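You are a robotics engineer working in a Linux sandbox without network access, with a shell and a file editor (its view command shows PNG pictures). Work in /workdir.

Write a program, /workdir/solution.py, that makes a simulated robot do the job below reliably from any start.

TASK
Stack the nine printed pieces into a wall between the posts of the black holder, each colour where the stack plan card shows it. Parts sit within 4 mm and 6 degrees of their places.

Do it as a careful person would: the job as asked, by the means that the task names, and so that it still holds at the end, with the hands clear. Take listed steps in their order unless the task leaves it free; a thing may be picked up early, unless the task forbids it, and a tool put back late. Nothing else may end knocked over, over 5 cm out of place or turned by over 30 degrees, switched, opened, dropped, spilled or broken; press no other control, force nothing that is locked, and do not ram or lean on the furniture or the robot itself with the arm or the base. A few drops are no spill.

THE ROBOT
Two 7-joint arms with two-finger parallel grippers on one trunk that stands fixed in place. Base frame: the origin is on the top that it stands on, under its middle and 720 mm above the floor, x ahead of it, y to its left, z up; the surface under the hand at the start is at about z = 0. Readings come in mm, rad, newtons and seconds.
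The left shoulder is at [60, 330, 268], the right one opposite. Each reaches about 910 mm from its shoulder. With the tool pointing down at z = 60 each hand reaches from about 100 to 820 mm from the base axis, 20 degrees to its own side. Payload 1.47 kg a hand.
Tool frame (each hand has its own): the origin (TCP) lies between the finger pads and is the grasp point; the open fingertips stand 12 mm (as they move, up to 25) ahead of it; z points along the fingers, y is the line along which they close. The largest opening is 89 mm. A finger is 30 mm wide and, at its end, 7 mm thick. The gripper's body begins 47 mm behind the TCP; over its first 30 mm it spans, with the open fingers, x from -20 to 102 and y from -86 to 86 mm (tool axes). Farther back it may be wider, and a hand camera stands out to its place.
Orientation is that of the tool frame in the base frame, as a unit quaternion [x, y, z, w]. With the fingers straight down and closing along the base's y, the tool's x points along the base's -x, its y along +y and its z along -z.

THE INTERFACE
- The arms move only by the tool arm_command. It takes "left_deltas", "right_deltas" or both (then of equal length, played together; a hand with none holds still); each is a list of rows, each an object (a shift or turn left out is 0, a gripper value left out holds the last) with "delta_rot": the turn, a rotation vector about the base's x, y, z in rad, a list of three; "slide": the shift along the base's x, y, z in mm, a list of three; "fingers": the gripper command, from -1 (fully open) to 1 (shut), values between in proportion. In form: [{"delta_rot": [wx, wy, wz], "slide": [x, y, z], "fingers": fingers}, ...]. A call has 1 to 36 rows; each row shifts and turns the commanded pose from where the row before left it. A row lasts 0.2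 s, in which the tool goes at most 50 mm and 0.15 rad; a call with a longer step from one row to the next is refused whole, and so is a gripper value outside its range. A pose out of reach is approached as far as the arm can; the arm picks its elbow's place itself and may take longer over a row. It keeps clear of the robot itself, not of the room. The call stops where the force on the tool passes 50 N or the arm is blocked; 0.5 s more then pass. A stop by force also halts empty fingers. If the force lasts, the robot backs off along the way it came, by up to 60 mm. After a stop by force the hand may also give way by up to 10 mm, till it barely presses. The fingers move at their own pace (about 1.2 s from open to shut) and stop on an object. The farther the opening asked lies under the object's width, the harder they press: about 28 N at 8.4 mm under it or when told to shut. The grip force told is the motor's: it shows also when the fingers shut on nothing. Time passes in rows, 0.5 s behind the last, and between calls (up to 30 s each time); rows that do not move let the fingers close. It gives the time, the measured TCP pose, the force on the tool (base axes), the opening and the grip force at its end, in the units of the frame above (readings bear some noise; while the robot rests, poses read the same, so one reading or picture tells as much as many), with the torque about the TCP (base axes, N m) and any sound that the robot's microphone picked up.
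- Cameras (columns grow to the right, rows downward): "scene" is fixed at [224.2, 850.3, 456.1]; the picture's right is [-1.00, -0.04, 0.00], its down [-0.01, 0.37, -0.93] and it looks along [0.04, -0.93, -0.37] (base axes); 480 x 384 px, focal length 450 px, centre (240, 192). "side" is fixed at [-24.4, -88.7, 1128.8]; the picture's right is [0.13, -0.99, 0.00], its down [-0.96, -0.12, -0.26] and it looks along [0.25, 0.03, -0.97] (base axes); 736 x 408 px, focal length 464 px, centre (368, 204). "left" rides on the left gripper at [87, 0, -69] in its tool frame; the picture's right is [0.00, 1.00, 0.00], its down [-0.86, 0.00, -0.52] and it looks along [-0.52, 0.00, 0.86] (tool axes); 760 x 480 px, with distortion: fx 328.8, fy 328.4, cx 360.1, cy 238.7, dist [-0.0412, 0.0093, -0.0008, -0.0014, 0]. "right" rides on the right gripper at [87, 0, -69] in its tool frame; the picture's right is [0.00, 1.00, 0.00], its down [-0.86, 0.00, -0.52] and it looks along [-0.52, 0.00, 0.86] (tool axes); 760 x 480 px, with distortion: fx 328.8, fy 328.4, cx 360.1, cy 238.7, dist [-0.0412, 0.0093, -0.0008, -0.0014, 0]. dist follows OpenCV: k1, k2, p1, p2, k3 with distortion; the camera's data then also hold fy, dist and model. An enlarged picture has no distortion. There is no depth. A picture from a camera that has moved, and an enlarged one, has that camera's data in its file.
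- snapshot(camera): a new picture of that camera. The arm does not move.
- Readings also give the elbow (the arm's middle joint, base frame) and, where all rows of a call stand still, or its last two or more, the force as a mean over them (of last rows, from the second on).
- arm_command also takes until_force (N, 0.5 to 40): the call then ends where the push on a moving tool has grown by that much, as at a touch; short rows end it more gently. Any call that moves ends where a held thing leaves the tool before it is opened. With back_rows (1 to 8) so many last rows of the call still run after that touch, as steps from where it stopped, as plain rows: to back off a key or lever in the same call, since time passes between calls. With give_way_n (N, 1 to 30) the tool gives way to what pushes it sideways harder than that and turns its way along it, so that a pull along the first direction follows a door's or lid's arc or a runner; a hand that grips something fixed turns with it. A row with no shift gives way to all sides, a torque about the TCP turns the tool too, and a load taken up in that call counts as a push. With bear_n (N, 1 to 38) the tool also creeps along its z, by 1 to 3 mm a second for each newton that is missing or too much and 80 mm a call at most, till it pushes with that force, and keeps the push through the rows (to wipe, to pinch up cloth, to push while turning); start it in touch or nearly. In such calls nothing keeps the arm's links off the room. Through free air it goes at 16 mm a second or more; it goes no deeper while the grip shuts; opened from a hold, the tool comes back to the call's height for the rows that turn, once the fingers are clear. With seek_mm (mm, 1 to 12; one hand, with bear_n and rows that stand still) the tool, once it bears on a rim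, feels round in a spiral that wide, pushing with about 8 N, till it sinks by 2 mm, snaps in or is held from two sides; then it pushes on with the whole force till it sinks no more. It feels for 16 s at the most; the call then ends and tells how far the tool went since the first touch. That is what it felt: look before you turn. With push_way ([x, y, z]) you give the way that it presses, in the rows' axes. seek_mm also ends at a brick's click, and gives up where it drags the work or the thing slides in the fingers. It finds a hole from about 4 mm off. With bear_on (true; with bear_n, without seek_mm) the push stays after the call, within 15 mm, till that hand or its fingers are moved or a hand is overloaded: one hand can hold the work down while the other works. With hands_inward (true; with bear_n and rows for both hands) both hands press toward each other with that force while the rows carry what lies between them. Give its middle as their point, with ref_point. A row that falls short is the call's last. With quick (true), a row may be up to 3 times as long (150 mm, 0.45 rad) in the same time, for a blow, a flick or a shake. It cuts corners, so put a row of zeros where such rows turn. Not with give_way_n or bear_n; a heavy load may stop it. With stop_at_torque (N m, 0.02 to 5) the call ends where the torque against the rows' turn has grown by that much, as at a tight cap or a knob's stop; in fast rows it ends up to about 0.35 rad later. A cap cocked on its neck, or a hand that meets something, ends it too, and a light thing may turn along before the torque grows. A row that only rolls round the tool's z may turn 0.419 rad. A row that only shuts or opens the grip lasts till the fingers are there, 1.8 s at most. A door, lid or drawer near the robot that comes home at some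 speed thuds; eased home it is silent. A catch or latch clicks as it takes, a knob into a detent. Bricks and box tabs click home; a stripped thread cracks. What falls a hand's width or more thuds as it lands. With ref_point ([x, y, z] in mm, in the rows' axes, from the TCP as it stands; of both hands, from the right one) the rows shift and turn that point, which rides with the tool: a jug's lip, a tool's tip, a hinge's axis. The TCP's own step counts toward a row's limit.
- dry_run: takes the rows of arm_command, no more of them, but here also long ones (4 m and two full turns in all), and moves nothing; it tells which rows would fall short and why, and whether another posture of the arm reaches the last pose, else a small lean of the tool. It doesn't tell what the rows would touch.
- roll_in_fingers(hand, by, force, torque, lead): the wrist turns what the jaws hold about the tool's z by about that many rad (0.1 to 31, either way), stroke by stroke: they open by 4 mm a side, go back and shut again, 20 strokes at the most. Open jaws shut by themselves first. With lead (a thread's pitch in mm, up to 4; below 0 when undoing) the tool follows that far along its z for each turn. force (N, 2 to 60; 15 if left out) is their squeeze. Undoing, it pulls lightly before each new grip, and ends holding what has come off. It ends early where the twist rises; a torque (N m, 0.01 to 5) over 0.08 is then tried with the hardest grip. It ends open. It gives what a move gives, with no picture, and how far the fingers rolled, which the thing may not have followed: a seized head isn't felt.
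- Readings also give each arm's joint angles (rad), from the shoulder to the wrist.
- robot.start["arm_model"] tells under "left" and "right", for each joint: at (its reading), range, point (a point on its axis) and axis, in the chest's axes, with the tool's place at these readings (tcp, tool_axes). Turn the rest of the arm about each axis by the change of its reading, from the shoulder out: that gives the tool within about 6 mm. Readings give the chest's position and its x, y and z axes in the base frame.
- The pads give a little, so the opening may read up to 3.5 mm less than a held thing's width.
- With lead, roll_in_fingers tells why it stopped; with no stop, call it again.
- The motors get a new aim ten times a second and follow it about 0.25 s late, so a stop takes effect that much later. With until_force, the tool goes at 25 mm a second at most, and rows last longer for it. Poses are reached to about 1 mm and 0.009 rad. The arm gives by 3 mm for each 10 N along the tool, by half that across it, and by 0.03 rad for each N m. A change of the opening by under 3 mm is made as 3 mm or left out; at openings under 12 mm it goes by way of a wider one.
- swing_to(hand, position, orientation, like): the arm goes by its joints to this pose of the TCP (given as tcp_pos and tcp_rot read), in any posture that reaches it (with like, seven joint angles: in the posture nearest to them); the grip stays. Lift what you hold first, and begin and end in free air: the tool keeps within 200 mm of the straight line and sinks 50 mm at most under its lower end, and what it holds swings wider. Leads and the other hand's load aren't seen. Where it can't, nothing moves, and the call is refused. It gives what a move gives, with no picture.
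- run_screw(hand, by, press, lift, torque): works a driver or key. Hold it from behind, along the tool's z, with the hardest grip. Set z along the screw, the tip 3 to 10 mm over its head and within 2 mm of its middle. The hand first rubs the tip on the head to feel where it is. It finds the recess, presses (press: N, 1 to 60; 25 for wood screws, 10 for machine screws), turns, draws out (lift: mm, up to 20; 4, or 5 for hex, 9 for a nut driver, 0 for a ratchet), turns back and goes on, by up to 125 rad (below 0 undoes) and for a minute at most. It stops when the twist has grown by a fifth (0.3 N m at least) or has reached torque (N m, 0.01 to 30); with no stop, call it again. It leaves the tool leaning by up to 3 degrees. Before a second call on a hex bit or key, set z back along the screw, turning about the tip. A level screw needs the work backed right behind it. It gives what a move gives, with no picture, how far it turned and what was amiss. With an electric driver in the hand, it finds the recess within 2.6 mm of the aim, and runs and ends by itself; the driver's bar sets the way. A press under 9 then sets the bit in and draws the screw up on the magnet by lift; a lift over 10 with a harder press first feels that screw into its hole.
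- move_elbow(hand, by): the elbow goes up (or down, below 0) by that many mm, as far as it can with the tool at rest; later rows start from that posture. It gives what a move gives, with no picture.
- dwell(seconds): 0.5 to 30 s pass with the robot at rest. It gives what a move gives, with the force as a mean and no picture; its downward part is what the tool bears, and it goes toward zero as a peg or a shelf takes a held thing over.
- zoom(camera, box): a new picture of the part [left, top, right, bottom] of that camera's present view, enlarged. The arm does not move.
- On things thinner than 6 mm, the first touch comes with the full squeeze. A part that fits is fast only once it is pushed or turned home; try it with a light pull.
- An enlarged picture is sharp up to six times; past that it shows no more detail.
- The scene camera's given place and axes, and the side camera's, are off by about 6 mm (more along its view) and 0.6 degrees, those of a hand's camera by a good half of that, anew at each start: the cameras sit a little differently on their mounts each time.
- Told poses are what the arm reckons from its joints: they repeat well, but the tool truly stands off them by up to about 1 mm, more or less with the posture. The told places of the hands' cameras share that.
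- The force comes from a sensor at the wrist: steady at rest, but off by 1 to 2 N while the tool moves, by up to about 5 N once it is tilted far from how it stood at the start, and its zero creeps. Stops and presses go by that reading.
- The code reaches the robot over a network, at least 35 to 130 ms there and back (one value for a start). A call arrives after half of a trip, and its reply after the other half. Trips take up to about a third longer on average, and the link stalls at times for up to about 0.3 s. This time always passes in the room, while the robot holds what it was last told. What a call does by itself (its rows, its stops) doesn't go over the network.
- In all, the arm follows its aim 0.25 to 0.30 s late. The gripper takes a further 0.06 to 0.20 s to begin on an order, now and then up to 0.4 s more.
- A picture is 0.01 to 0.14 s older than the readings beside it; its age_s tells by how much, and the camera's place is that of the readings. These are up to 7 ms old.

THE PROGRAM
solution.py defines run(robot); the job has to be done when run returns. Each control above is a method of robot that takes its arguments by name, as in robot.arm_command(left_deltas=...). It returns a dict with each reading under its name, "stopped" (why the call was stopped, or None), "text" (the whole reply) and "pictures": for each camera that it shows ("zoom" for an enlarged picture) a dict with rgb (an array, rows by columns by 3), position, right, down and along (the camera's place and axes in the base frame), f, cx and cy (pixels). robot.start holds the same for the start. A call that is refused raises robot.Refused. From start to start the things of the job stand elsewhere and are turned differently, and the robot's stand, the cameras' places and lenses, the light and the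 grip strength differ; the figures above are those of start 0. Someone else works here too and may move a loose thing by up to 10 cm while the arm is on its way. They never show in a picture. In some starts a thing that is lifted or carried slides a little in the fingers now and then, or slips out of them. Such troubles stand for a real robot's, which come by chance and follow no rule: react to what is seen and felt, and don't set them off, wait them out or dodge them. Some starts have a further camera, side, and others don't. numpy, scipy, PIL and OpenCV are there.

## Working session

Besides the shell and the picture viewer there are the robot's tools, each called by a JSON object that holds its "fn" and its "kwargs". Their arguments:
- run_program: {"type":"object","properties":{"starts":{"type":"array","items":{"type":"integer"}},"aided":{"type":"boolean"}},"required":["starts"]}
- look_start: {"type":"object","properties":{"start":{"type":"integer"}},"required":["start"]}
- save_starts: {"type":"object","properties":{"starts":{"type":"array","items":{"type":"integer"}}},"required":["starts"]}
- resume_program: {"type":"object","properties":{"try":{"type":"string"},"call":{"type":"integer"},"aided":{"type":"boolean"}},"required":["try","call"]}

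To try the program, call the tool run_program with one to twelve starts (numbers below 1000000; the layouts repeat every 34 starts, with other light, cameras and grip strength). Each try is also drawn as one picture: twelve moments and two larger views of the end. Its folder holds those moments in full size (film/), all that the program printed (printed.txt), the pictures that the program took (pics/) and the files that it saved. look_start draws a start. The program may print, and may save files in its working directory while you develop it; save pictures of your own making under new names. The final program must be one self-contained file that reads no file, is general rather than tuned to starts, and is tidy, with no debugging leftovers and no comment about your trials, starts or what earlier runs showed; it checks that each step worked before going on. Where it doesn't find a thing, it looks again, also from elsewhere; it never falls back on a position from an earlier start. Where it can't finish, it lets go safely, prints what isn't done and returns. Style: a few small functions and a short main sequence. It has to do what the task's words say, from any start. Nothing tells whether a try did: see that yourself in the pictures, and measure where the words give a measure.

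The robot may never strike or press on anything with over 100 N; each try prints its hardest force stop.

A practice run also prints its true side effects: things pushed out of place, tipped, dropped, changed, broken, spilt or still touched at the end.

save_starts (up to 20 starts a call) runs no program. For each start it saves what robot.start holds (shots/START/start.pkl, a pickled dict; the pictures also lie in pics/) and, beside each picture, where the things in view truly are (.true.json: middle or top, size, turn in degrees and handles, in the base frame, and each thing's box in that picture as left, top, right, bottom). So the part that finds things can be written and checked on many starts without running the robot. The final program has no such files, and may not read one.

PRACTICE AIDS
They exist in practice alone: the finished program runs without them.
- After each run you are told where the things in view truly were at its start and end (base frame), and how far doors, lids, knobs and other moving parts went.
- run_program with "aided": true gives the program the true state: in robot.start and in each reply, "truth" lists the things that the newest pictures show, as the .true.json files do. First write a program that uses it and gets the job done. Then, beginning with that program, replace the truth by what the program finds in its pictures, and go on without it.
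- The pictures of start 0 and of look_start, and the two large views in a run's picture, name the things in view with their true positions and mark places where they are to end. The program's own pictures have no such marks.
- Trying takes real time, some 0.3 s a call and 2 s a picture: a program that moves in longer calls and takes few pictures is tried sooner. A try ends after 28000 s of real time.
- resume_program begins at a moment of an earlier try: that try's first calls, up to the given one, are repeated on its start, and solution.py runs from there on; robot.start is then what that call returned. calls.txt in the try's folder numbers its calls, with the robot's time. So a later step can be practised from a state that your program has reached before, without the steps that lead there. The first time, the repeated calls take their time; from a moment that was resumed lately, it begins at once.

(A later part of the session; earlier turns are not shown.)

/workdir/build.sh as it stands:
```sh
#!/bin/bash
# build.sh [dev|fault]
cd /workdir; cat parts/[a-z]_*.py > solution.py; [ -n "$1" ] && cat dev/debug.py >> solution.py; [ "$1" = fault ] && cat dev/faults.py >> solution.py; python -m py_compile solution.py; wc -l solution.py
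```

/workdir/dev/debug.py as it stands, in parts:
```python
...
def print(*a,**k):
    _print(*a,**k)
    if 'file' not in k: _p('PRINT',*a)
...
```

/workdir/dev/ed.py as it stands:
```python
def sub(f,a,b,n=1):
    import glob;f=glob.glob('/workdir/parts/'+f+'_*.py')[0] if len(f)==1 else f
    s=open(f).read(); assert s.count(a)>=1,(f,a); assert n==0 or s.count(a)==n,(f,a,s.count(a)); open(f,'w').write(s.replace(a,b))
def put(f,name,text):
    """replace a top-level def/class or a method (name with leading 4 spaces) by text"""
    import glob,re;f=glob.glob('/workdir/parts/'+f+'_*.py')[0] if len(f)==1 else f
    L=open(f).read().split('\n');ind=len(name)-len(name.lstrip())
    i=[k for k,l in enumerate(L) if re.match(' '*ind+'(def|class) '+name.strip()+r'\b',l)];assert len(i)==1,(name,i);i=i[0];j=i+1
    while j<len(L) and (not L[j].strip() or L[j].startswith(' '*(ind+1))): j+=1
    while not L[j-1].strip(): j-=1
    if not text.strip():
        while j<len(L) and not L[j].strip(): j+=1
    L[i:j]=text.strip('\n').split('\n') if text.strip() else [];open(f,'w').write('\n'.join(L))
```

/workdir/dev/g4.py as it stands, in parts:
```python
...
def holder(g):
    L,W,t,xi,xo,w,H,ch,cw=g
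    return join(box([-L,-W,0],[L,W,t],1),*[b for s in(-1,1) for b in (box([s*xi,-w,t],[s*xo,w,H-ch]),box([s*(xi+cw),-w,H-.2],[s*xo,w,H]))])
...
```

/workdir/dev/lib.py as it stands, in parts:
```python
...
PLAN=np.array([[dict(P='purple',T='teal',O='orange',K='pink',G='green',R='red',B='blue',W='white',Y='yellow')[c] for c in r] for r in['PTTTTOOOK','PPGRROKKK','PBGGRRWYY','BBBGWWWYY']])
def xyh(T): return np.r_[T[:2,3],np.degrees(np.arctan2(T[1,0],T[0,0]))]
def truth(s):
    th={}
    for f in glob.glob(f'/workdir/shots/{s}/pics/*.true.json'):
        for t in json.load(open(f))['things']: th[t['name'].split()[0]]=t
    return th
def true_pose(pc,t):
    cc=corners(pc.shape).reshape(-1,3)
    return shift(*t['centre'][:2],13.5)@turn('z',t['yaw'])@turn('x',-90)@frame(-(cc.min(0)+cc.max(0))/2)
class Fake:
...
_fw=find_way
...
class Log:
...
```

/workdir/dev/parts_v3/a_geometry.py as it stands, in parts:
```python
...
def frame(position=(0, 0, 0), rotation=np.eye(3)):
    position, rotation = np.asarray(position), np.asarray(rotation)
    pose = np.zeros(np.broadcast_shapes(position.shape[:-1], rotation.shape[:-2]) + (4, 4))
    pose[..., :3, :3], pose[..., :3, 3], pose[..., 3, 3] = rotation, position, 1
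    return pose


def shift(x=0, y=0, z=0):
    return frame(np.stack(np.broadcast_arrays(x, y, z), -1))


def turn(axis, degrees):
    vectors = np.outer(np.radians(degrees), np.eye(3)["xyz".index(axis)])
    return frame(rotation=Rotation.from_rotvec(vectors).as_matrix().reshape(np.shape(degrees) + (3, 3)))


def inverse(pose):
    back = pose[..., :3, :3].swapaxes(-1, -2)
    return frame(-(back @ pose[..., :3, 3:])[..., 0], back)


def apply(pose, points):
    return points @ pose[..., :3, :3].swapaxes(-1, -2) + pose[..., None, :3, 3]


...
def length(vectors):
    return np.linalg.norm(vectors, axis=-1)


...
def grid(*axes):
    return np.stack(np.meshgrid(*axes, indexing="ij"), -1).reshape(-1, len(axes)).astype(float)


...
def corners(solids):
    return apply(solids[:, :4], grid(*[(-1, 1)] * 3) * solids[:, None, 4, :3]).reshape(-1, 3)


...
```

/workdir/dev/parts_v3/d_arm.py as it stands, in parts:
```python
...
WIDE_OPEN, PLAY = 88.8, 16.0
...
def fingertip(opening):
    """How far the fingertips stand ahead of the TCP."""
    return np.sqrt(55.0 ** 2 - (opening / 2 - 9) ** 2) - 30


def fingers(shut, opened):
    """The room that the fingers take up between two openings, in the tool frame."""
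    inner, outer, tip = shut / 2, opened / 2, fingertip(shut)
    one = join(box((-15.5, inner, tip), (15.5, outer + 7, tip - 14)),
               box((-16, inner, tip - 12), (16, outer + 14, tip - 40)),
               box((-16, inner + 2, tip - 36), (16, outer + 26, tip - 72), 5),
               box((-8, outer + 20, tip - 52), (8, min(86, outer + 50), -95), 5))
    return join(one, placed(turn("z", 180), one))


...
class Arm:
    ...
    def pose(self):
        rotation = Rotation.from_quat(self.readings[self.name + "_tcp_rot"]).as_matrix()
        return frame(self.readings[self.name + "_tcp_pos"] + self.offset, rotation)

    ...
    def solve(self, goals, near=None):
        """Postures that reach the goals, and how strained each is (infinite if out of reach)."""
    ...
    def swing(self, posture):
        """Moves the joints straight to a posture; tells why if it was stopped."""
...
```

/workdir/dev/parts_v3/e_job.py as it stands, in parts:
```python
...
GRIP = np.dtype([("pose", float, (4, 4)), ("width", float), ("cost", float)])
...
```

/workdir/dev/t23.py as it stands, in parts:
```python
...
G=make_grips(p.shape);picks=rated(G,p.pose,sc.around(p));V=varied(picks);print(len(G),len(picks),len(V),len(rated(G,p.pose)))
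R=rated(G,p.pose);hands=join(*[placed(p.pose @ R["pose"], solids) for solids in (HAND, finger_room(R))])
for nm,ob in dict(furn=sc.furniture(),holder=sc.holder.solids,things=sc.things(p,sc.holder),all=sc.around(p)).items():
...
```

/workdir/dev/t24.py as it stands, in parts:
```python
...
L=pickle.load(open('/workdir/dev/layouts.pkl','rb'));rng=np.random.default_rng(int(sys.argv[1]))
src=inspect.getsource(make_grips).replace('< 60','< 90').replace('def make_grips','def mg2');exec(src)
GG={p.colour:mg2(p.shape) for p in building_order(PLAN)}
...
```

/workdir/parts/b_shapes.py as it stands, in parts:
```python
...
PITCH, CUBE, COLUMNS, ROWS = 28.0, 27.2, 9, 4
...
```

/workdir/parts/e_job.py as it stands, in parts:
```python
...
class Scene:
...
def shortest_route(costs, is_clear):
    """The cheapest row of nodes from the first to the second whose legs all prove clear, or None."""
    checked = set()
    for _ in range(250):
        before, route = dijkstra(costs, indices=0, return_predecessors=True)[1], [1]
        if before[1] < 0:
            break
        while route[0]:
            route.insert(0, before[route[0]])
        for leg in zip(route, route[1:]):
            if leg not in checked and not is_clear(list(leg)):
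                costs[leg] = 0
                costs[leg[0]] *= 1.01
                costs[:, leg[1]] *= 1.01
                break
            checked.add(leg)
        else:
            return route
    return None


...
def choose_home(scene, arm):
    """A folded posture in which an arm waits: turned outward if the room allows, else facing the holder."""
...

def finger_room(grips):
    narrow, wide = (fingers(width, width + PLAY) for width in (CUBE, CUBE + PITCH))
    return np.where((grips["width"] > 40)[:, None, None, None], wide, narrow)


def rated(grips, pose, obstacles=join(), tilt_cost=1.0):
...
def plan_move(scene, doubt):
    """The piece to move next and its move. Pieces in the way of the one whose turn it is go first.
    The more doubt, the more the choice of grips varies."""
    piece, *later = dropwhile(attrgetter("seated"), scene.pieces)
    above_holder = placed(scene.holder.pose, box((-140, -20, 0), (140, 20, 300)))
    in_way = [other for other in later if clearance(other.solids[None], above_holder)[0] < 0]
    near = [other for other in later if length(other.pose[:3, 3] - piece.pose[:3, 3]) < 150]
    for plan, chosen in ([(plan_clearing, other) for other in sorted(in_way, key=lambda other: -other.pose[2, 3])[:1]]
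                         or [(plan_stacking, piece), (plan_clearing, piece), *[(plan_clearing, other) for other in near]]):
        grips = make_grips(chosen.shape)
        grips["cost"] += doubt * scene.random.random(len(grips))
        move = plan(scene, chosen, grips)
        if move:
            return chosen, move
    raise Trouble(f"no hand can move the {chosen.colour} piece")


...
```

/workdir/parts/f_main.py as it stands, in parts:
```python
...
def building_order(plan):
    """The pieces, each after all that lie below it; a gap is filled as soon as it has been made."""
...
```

```bash
cd /workdir/dev && cat > e1.py <<'E'
from ed import *
put('e','make_grips','''
def make_grips(shape, widest):
    """The tool poses, in a piece's frame, in which both pads bear squarely on it."""
    found, cells = [], shape[:, :3, 3]
    pad = grid(np.linspace(-13, 13, 7), [0], np.linspace(-12, 21, 9))
    rim = np.r_[pad, grid((-22, 22), [0], range(-44, 30, 4)), grid(range(-16, 17, 8), [0], (29, -24, -44))]
    for axis, base in enumerate((turn("z", 90), frame(), turn("x", 90))):
        for angle in range(0, 360, 15):
            tools = base @ turn("y", angle) @ frame(grid(np.arange(-42, 43, 3.5), [0], np.arange(-54, 20, 3)))
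            across = [k for k in range(3) if k != axis]
            over = (abs(apply(tools, rim)[:, :, None, across] - cells[:, across]) < CUBE / 2 + 0.5).all(-1)
            low, high = np.where(over, cells[:, axis], 99).min(2), np.where(over, cells[:, axis], -99).max(2)
            width = np.maximum(high.max(1) - low.min(1), 0) + CUBE
            bears = ((low == low.min(1)[:, None]) & (high == high.max(1)[:, None]) & over.any(2))[:, :len(pad)]
            bears &= pad[:, 2] < fingertip(width)[:, None]
            grips, share = np.zeros(len(tools), GRIP), bears.mean(1)
            middle = (apply(tools, pad) * bears[..., None]).mean(1) / np.maximum(share, 0.01)[:, None]
            tools[:, axis, 3] = (low.min(1) + high.max(1)) / 2
            grips["pose"], grips["width"] = tools, width
            grips["cost"] = 0.6 / np.maximum(share, 0.01) + length(middle[:, across]) / 25
            clear = apply(inverse(tools), corners(shape))[..., 2].min(1) > -38
            found.append(grips[clear & (share > 0.22) & (width < widest)])
    grips = np.concatenate(found * 2)
    grips["pose"][len(grips) // 2:] @= turn("z", 180)
    return grips
''')
put('e','finger_room','''
def finger_room(grips):
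    rooms = np.array([fingers(width, width + PLAY) for width in np.arange(CUBE, WIDE_OPEN, PITCH)])
    return rooms[np.rint((grips["width"] - CUBE) / PITCH).astype(int)]
''')
sub('d','inner, outer, tip = shut / 2, opened / 2, fingertip(shut)','inner, outer, tip = shut / 2, min(opened, WIDE_OPEN) / 2, fingertip(shut)')
sub('e','grips = make_grips(chosen.shape)','grips = make_grips(chosen.shape, WIDE_OPEN if doubt > 2 else WIDE_OPEN - PLAY)')
E
python e1.py; (python t2.py 0 0 $(seq 0 16) > /tmp/a1.txt 2>&1 &  python t2.py 0 0 $(seq 17 33) > /tmp/a2.txt 2>&1; wait); cat /tmp/a1.txt /tmp/a2.txt
```

```text
Still running in the background as job /tmp/bash_jobs.1000/fc53beb83056 (pid 6390).
```

```bash
cat /tmp/a1.txt /tmp/a2.txt | cut -c1-200
```

```text
0 43/54s 21  te:l55r13L+5 pu:r41R-7 or:l13l48R+4 pi:r34R+6 re:r13r27R+4 gr:l29L-8 bl:l41L+6 wh:r34R-7 ye:l27L-8 
1 41/50s 20  te:l55l13L+7 pu:r41R+8 or:l20L-8 pi:r34R+7 re:r13r27R+6 gr:l29L+6 bl:l41L+6 wh:r34R+7 ye:l27L+6 
2 41/49s 21  te:l55l13L+5 pu:r41R+6 or:l13l48R+7 pi:r34R+6 re:l29L+7 gr:l29L+6 bl:l41L+6 wh:r34R+7 ye:r13r27R+6 
3 39/45s 21  te:l55l13L+6 pu:r41L+7 or:l48L+7 pi:r13r34L+7 re:l13l27L+7 gr:l29L+7 bl:l34L+5 wh:r34L+8 ye:l27L+6 
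4 37/45s 18  te:l55L+5 pu:r41L+5 or:l20L+7 pi:r34L+6 re:r29L+6 gr:l29L+5 bl:l34L+5 wh:l34L+6 ye:l27L+6 
5 37/45s 19  te:l55l13L+7 pu:r41R+6 or:r20R+6 pi:r34R+7 re:r29R+6 gr:l29L+6 bl:l41L+7 wh:r34R+7 ye:r27R+5 
6 39/46s 20  te:l55l13L+6 pu:r41R-9 or:r48R+7 pi:r34R+6 re:r13r27R+7 gr:l29L+7 bl:l41L+6 wh:r34R+6 ye:l27L+7 
7 40/47s 19  te:r55R+6 pu:r41R+7 or:r48R+5 pi:r13r34R+4 re:r27R+5 gr:r27R+6 bl:l34R+6 wh:r48R+5 ye:r27R+6 
8 33/40s 18  te:l55L+6 pu:l41L+5 or:l48L+5 pi:r34L+6 re:r27L+6 gr:l29L+6 bl:l41L+6 wh:l34L+7 ye:l27L+7 
9 41/49s 21  te:l55l13L+6 pu:r41L+6 or:l48L+7 pi:l34L+7 re:l13l27L+7 gr:l27L+7 bl:l41L+6 wh:r13l34L+7 ye:l27L+7 
10 39/49s 19  te:l55L+6 pu:r41L+6 or:l13l48L+6 pi:r34R-9 re:r27L-7 gr:l27L+7 bl:l41L+6 wh:l34L+7 ye:l27L+7 
12 47/56s 21  te:l55l13L+6 pu:r41R-8 or:l13l48L+6 pi:r34R+6 re:r13r27R+6 gr:l29L+6 bl:l41L+7 wh:r48R+6 ye:l27L+6 
13 39/46s 20  te:l55l13L+5 pu:r13r41L+7 or:l20L+7 pi:l34L+7 re:r27R-9 gr:l29L+6 bl:l41L+6 wh:r34L+6 ye:l27L+6 
15 42/51s 21  te:r55l13R+6 pu:r41R+7 or:l13r48R+7 pi:r34R+7 re:l13l27L+7 gr:l29L+6 bl:l41L+6 wh:r48R+6 ye:l27L+6 
16 39/48s 21  te:l55l13L+7 pu:r41R+6 or:l48L+6 pi:r34R+7 re:l13l27L+7 gr:l13l27L+7 bl:l41L+4 wh:r34R+6 ye:r27R+6 
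17 44/55s 22  te:l55r13R+6 pu:r41R-8 or:l13l20L+7 pi:r34R+7 re:r13r27R+6 gr:l27L+6 bl:l41L+7 wh:r34R+5 ye:r13r27R+7 
18 36/45s 18  te:l55L+6 pu:r41L+7 or:l20L-7 pi:r34L+7 re:r29L+7 gr:l29L+5 bl:l41L+5 wh:l34L+7 ye:l27L+6 
19 34/42s 19  te:l55l13L+6 pu:r41R+6 or:l48L+6 pi:r34R+6 re:r27R+6 gr:l29L+6 bl:l41L+6 wh:r34R+6 ye:l27L-8 
20 41/48s 21  te:l55l13L+5 pu:l13l41L+6 or:l20L+6 pi:l34L+6 re:l13l27L+6 gr:l29L+5 bl:l34L+6 wh:l48L+6 ye:l27L+6 
21 42/50s 21  te:l55l13L+6 pu:r41R-8 or:l13l48L+6 pi:r34R+6 re:r13r27R+6 gr:l29L+7 bl:l41L+7 wh:r34R+6 ye:l27L+6 
22 37/45s 19  te:l55l13L+7 pu:r41R+6 or:l20L+7 pi:r34R+6 re:l29L-8 gr:l29L+7 bl:l41L+7 wh:r34R+6 ye:l27L+7 
23 40/48s 20  te:l55l13L+6 pu:r41L+6 or:l34l20L+7 pi:r34R-9 re:r29R-8 gr:l29L-6 bl:l41L+7 wh:r34L+6 ye:l27L+7 
24 42/51s 20  te:l55l13L+7 pu:r41R+6 or:r20R+7 pi:r34R+6 re:r13r27R+7 gr:l27L+7 bl:l41L+6 wh:r34R+7 ye:l27L+6 
25 37/44s 19  te:l55r13R+6 pu:r41R+7 or:r20R+5 pi:r34R+7 re:r27R+7 gr:l29L+6 bl:l41L+6 wh:r34R+7 ye:l27L+7 
26 47/56s 21  te:l55l13L+6 pu:r41L+7 or:r20R+6 pi:r34R+6 re:l13l27L+7 gr:r29R+6 bl:l13l34L+6 wh:r34R+6 ye:r27R+7 
27 48/55s 21  te:l55l13R+7 pu:r41R-9 or:l13l20L+7 pi:r34R+6 re:r13r27R+6 gr:l29L+6 bl:l41L+7 wh:r34R+6 ye:l27L+6 
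28 42/52s 20  te:l55l13L+6 pu:r41R-8 or:r20R+6 pi:r34R+6 re:l13l27L+7 gr:l29L+5 bl:l41L+7 wh:r34R+6 ye:r27R+6 
29 41/49s 21  te:l55l13L+6 pu:r20L+7 or:l20L+7 pi:r34L+7 re:l13l27L+7 gr:l29L+7 bl:l41L+5 wh:r13l34L+6 ye:l27L+7 
31 37/47s 20  te:l55L+6 pu:r41L+6 or:l13l48L+5 pi:r34L+5 re:r13l27L+6 gr:l29L+4 bl:l41L+0 wh:l34L+6 ye:l27L+5 
    right [-1.6 -0.4  0.   2.1  0.   1.4  0. ] [  49.4 -688.8  326. ] {}
    right [ 0.7  0.4  0.4  2.1  0.6  0.2 -1.1] [370.3 178.4  90.6] {}
    right [-1.6 -0.4  0.   2.1  0.   1.4  0. ] [  49.4 -688.8  326. ] {}
    right [ 0.8  1.   0.2  1.3  1.   1.2 -2.2] [296.3 288.6  66.4] {'table': 14}
    right [-1.6 -0.4  0.   2.1  0.   1.4  0. ] [  49.4 -688.8  326. ] {}
    right [ 0.8  1.   0.2  1.3  1.   1.2 -2.2] [296.3 288.6  66.4] {'table': 14}
    right [-1.6 -0.4  0.   2.1  0.   1.4  0. ] [  49.4 -688.8  326. ] {}
    right [ 0.8  1.   0.2  1.3  1.   1.2 -2.2] [299.8 286.   64.9] {'table': 12}
    right [-1.6 -0.4  0.   2.1  0.   1.4  0. ] [  49.4 -688.8  326. ] {}
    right [ 0.8  1.   0.2  1.3  1.   1.2 -2.2] [296.3 288.6  66.4] {'table': 14}
    right [-1.6 -0.4  0.   2.1  0.   1.4  0. ] [  49.4 -688.8  326. ] {}
    right [ 0.8  1.   0.2  1.3  1.   1.2 -2.2] [296.3 288.6  66.4] {'table': 14}
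    right [-1.6 -0.4  0.   2.1  0.   1.4  0. ] [  49.4 -688.8  326. ] {}
    right [ 0.8  1.   0.2  1.3  1.   1.2 -2.2] [299.8 286.   64.9] {'table': 12}
32 49/79s 25  te:l55l13L+4 pu:r41L+3 or:l13l13l13l13l13l13r48 !!the right arm has no free wayr48R+2 pi:r34R-4 re:l13l27L-7 gr:r29 !!the right arm has no free wayr29 !!the right arm has no free wayr29 
33 43/58s 22  te:l55l13L-8 pu:r41R+6 or:l13l48R+6 pi:r34R+4 re:l13l27L+7 gr:l13l27L-8 bl:r41R+6 wh:r34R+6 ye:r27R+5 
```

```bash
cd /workdir/dev && cat > t.py <<'E'
from lib import *
L=pickle.load(open('/workdir/dev/layouts.pkl','rb'))
for s,run in ((11,None),(14,None),(30,(14,30)),(31,(14,31)),(32,(14,32)),(33,(14,33))):
    print(s,[None if x is None else xyh(x) for x in L.get(s,[])],truth(s).get('black',truth(s).get('holder',{})).get('centre'))
    if run:
        g=Log(*run);e=g.L[-1];print('   ',xyh(e['card']),xyh(e['holder']));L[s]=(e['card'],e['holder'])
pickle.dump(L,open('/workdir/dev/layouts.pkl','wb'))
E
python t.py; (python t2.py 0 0 30 31 > /tmp/a1.txt 2>&1 &  python t2.py 0 0 32 33 > /tmp/a2.txt 2>&1; wait); cat /tmp/a1.txt /tmp/a2.txt | cut -c1-200
```

```text
11 [] None
14 [] None
30 [] None
    [512.4 180.  -90.5] [332.5 300.4 -90. ]
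31 [array([ 477.6,   30. , -136.4]), array([ 382.4,  190. , -130.4])] None
    [ 478.8   30.  -136. ] [ 376.5  189.4 -135.1]
32 [array([ 402.4, -171.2,  -87.2]), array([287.4, -43.8, -88.6])] None
    [ 401.4 -168.8  -88.6] [281.7 -50.2 -90. ]
33 [array([416.2, -47.4, -90. ]), array([236.2, -45. , -87.7])] None
    [416.2 -46.4 -90.5] [232.1 -49.8 -90. ]
30 36/46s 18  te:l55L+5 pu:l41L+5 or:l48L+5 pi:r34L+6 re:r29L+7 gr:l29L+5 bl:l41L+6 wh:l34L+6 ye:l27L+6 
31 40/48s 20  te:l55l13L+5 pu:r41L+6 or:l48L+7 pi:l34L+6 re:r13r27R-8 gr:l29L+6 bl:l41L+5 wh:l34L+6 ye:l27L+6 
    left [-1.6 -0.4  0.   2.1  0.   1.4  0. ] [ 49.4 688.9 325.9] {}
    left [0.9 0.7 0.  0.8 0.1 1.8 0.5] [ 400.6 -166.1  284.1] {}
    right [-1.6 -0.4  0.   2.1  0.   1.4  0. ] [  49.4 -688.8  326. ] {}
    right [ 0.8  1.   0.2  1.3  1.   1.2 -2.2] [296.3 288.6  66.4] {'table': 14}
    right [-1.6 -0.4  0.   2.1  0.   1.4  0. ] [  49.4 -688.8  326. ] {}
    right [ 0.8  1.   0.2  1.3  1.   1.2 -2.2] [296.3 288.6  66.4] {'table': 14}
32 44/71s 22  te:l55l13L-7 pu:r41R-7 or:r20R+5 pi:r34R+4 re:l13l27L-8 gr:r29 !!the right arm has no free wayr29 !!the right arm has no free wayr29R+5 bl:l41L+3 wh:r48R+4 ye:l27L-7 
    right [-1.6 -0.4  0.   2.1  0.   1.4  0. ] [  49.6 -688.8  326.2] {}
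    right [ 0.4  0.7  1.1  2.5  0.4 -0.5 -1. ] [147.  187.9  80.7] {'things': 8}
33 45/59s 23  te:l55l13L+6 pu:l20L+6 or:l13l48R+6 pi:r34R+5 re:l13l27L+7 gr:l13l27L+6 bl:r41 !!the right arm has no free wayl41L+6 wh:r34R+6 ye:r27R+6 
```

```bash
cd /workdir/dev && grep -h -E "PLAN|PRINT" ../runs/014_start32/trace.txt | cut -c1-150; cat > t.py <<'E'
from lib import *
for s in (0,5,32,33):
    th=truth(s);print(s,{k:np.round(t['centre'][:2]).tolist() for k,t in th.items()})
    sc=Scene(Fake(pickle.load(open(f'/workdir/shots/{s}/start.pkl','rb'))))
    for a in sc.arms: print(a.shoulder,a.at,a.low,a.high,a.axes[0])
E
python t.py
```

```text
PLAN teal right cost 18.7 at [455.97 129.71  13.6 ] tilt 30 w 27 -> [ 221.82 -370.24   55.63] 60
PLAN teal right cost 15.4 at [ 222.32 -370.32   55.62] tilt 45 w 27 -> [161.75 -50.25  13.61] 45
PLAN teal left cost 4.2 at [161.49 -50.78  13.61] tilt 0 w 27 -> wall 0
PLAN orange right cost 28.5 at [352.38 177.17  13.57] tilt 45 w 27 -> [161.76 -90.25  20.62] 45
PLAN orange right cost 4.1 at [161.69 -90.63  20.64] tilt 15 w 27 -> wall 15
PLAN red left cost 14.5 at [ 103.21 -173.56   13.66] tilt 15 w 55 -> [361.69 209.79  13.55] 15
PLAN red left cost 14.3 at [361.83 209.39  13.55] tilt 60 w 55 -> [381.7  169.8   27.55] 30
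PLAN red left cost 3.1 at [381.78 169.88  27.55] tilt 0 w 27 -> wall 0
PLAN pink right cost 16.0 at [ 330.15 -447.29   13.62] tilt 30 w 27 -> [ 281.84 -450.23   34.63] 60
PLAN pink right cost 16.0 at [ 281.03 -450.76   34.62] tilt 60 w 27 -> [ 361.84 -450.21   27.65] 57
PLAN pink right cost 3.9 at [ 362.18 -450.05   27.64] tilt 27 w 27 -> wall 0
PLAN white right cost 22.9 at [ 351.81 -278.23   13.64] tilt 30 w 55 -> [ 281.84 -450.23   48.63] 60
PLAN white right cost 6.3 at [ 281.91 -450.56   48.64] tilt 60 w 27 -> wall 30
PLAN green right cost 20.5 at [218.93 361.01  13.6 ] tilt 60 w 27 -> [ 281.8  -270.23   29.14] 52
PLAN green right cost 3.8 at [ 282.75 -268.61   29.16] tilt 30 w 27 -> wall 15
PLAN yellow left cost 13.6 at [98.74 80.47 13.65] tilt 30 w 55 -> [441.7  149.81  27.55] 60
PLAN yellow left cost 2.7 at [441.78 149.47  27.54] tilt 0 w 27 -> wall 0
PLAN purple right cost 16.8 at [ 130.85 -433.38   13.65] tilt 30 w 55 -> [ 341.85 -470.21   41.62] 60
PLAN purple right cost 3.5 at [ 342.1  -470.01   41.61] tilt 0 w 27 -> wall 0
PLAN blue left cost 18.6 at [240.75 219.58  13.61] tilt 45 w 55 -> [181.68 249.75  41.58] 45
PLAN blue left cost 6.3 at [182.6  250.28  41.56] tilt 45 w 27 -> wall 45
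PRINT The wall is built as the card shows it.
PRINT real 2252 s, cpu 158 s, 144 pictures
0 {'teal': [460.0, 143.0], 'purple': [166.0, -403.0], 'orange': [328.0, 180.0], 'pink': [330.0, -452.0], 'red': [174.0, -249.0], 'green': [404.0, 315.0], 'blue': [238.0, 303.0], 'white': [349.0, -296.0], 'yellow': [173.0, 156.0], 'stack': [525.0, -181.0]}
[ 60. 330. 268.] [ 0.9 -0.8 -0.5  2.3 -0.4  1.6 -2.6] [-3.1 -2.  -3.1 -0.1 -3.1 -1.7 -3.1] [1.8 2.1 3.1 3.2 3.1 3.1 3.1] [ 0.  0. -1.]
[  60. -330.  268.] [ 1.8 -0.5 -1.5  1.7 -0.5  1.5 -2.8] [-3.1 -2.  -3.1 -0.1 -3.1 -1.7 -3.1] [1.8 2.1 3.1 3.2 3.1 3.1 3.1] [0. 0. 1.]
5 {'teal': [464.0, 134.0], 'purple': [291.0, -457.0], 'orange': [380.0, 214.0], 'pink': [488.0, -381.0], 'red': [325.0, -303.0], 'green': [376.0, 341.0], 'blue': [281.0, 366.0], 'white': [451.0, -237.0], 'yellow': [170.0, 153.0], 'stack': [614.0, -33.0]}
[ 60. 330. 268.] [ 1.1 -0.8 -0.4  2.2 -0.3  1.7 -2.4] [-3.1 -2.  -3.1 -0.1 -3.1 -1.7 -3.1] [1.8 2.1 3.1 3.2 3.1 3.1 3.1] [ 0.  0. -1.]
[  60. -330.  268.] [ 0.7 -0.2 -0.1  2.  -0.   1.4 -2.5] [-3.1 -2.  -3.1 -0.1 -3.1 -1.7 -3.1] [1.8 2.1 3.1 3.2 3.1 3.1 3.1] [0. 0. 1.]
32 {'teal': [457.0, 130.0], 'purple': [141.0, -429.0], 'orange': [346.0, 186.0], 'pink': [341.0, -443.0], 'red': [105.0, -173.0], 'green': [219.0, 362.0], 'blue': [248.0, 219.0], 'white': [346.0, -271.0], 'yellow': [102.0, 83.0], 'stack': [497.0, -163.0], 'tape': [656.0, 410.0]}
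[ 59.9 330.  267.8] [ 1.3 -0.8 -0.7  2.2 -0.5  1.6 -2.4] [-3.1 -2.  -3.1 -0.1 -3.1 -1.7 -3.1] [1.8 2.1 3.1 3.2 3.1 3.1 3.1] [ 0.  0. -1.]
[  59.9 -330.   267.8] [ 0.7 -0.3  0.1  1.9  0.   1.5 -2.3] [-3.1 -2.  -3.1 -0.1 -3.1 -1.7 -3.1] [1.8 2.1 3.1 3.2 3.1 3.1 3.1] [0. 0. 1.]
33 {'teal': [372.0, 119.0], 'purple': [199.0, -340.0], 'orange': [290.0, 166.0], 'pink': [331.0, -416.0], 'red': [87.0, -189.0], 'green': [205.0, 356.0], 'blue': [143.0, 245.0], 'white': [312.0, -291.0], 'yellow': [100.0, 149.0], 'stack': [511.0, -48.0]}
[ 60.1 330.  268.1] [ 1.2 -0.7 -0.6  2.  -0.4  1.8 -2.5] [-3.1 -2.  -3.1 -0.1 -3.1 -1.7 -3.1] [1.8 2.1 3.1 3.2 3.1 3.1 3.1] [ 0.  0. -1.]
[  60.1 -330.   268.1] [ 0.7 -0.1  0.1  2.   0.   1.3 -2.4] [-3.1 -2.  -3.1 -0.1 -3.1 -1.7 -3.1] [1.8 2.1 3.1 3.2 3.1 3.1 3.1] [0. 0. 1.]
```

```bash
cd /workdir/dev && cat > t25.py <<'E'
from lib import *
import lib
L=pickle.load(open('/workdir/dev/layouts.pkl','rb'));s=32
rb=Fake(pickle.load(open(f'/workdir/shots/{s}/start.pkl','rb')));sc=Scene(rb);sc.card.pose,sc.holder.pose=L[s];th=truth(s)
sc.pieces=building_order(PLAN)
for p in sc.pieces: p.pose=true_pose(p,th[p.colour]);p.found=True
sc.area=Delaunay(np.vstack([corners(p.solids).reshape(-1,3)[:,:2] for p in sc.pieces+[sc.card]]+[a.shoulder[:2] for a in sc.arms]))
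for o in sc.pieces[:5]: o.pose=sc.holder.pose@o.slot;o.seated=True
for a in sc.arms: a.home=choose_home(sc,a);a.swing(a.home)
p,m=plan_move(sc,0);arm=m.arm;T=p.pose@m.grip['pose'];q=arm.solve((T@shift(z=-70))[None],arm.solve(T[None])[0])[0][0];print(arm.name,q)
_sr=lib.shortest_route
def sr(costs,ok):
    log=[]
    def f(leg): r=ok(leg);log.append((*leg,r));return r
    t=time.time();r=_sr(costs,f);log=np.array(log)
    print(len(costs),r,len(log),'from0',log[log[:,0]==0,2].sum(),(log[:,0]==0).sum(),'to1',log[log[:,1]==1,2].sum(),(log[:,1]==1).sum(),'%.1fs'%(time.time()-t));return r
lib.shortest_route=sr
for k in range(4):
    try: lib._fw(sc,arm,q)
    except Trouble: print('fail')
E
python t25.py
```

```text
right [ 0.8  1.   0.2  1.3  1.   1.2 -2.2]
96 None 291 from0 41 66 to1 0 42 0.4s
81 None 294 from0 44 63 to1 0 45 0.5s
92 None 296 from0 46 68 to1 0 47 0.8s
94 None 297 from0 47 70 to1 0 47 0.6s
93 None 295 from0 45 67 to1 0 46 0.8s
fail
86 None 295 from0 45 67 to1 0 46 0.6s
94 None 293 from0 43 64 to1 0 44 0.3s
96 None 294 from0 44 68 to1 0 44 0.5s
93 None 289 from0 39 65 to1 0 40 0.4s
94 None 295 from0 45 62 to1 0 46 0.4s
fail
94 None 296 from0 46 68 to1 0 47 0.6s
92 None 293 from0 43 65 to1 0 44 0.6s
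89 None 293 from0 43 65 to1 0 44 0.4s
91 None 294 from0 44 68 to1 0 44 0.5s
95 None 297 from0 47 67 to1 0 48 0.6s
fail
89 None 295 from0 45 65 to1 0 46 0.6s
85 None 294 from0 44 65 to1 0 45 0.3s
95 None 290 from0 40 70 to1 0 41 0.3s
86 None 294 from0 44 64 to1 0 45 0.5s
93 None 293 from0 43 62 to1 0 44 0.4s
fail
```

```bash
cd /workdir/dev && python - <<'E'
from ed import *
sub('e','for _ in range(250):','for _ in range(1200):')
E
python t25.py
```

```text
right [ 0.8  1.   0.2  1.3  1.   1.2 -2.2]
96 [np.int32(0), np.int32(55), np.int32(93), 1] 566 from0 52 80 to1 1 55 0.8s
81 [np.int32(0), np.int32(64), np.int32(66), 1] 467 from0 53 73 to1 1 55 0.8s
92 [np.int32(0), np.int32(59), np.int32(32), 1] 373 from0 51 74 to1 1 52 0.9s
94 [np.int32(0), np.int32(88), np.int32(44), 1] 488 from0 53 78 to1 1 56 1.0s
```

```bash
cd /workdir && ./build.sh dev && cp -r parts dev/parts_v4 && cd dev && (nohup nice python t2.py 100 1 0 1 2 3 4 5 6 7 8 9 10 12 13 15 16 19 20 21 23 26 27 29 31 32 33 > /tmp/sh1.txt 2>&1 &)
```

```text
1633 solution.py
```

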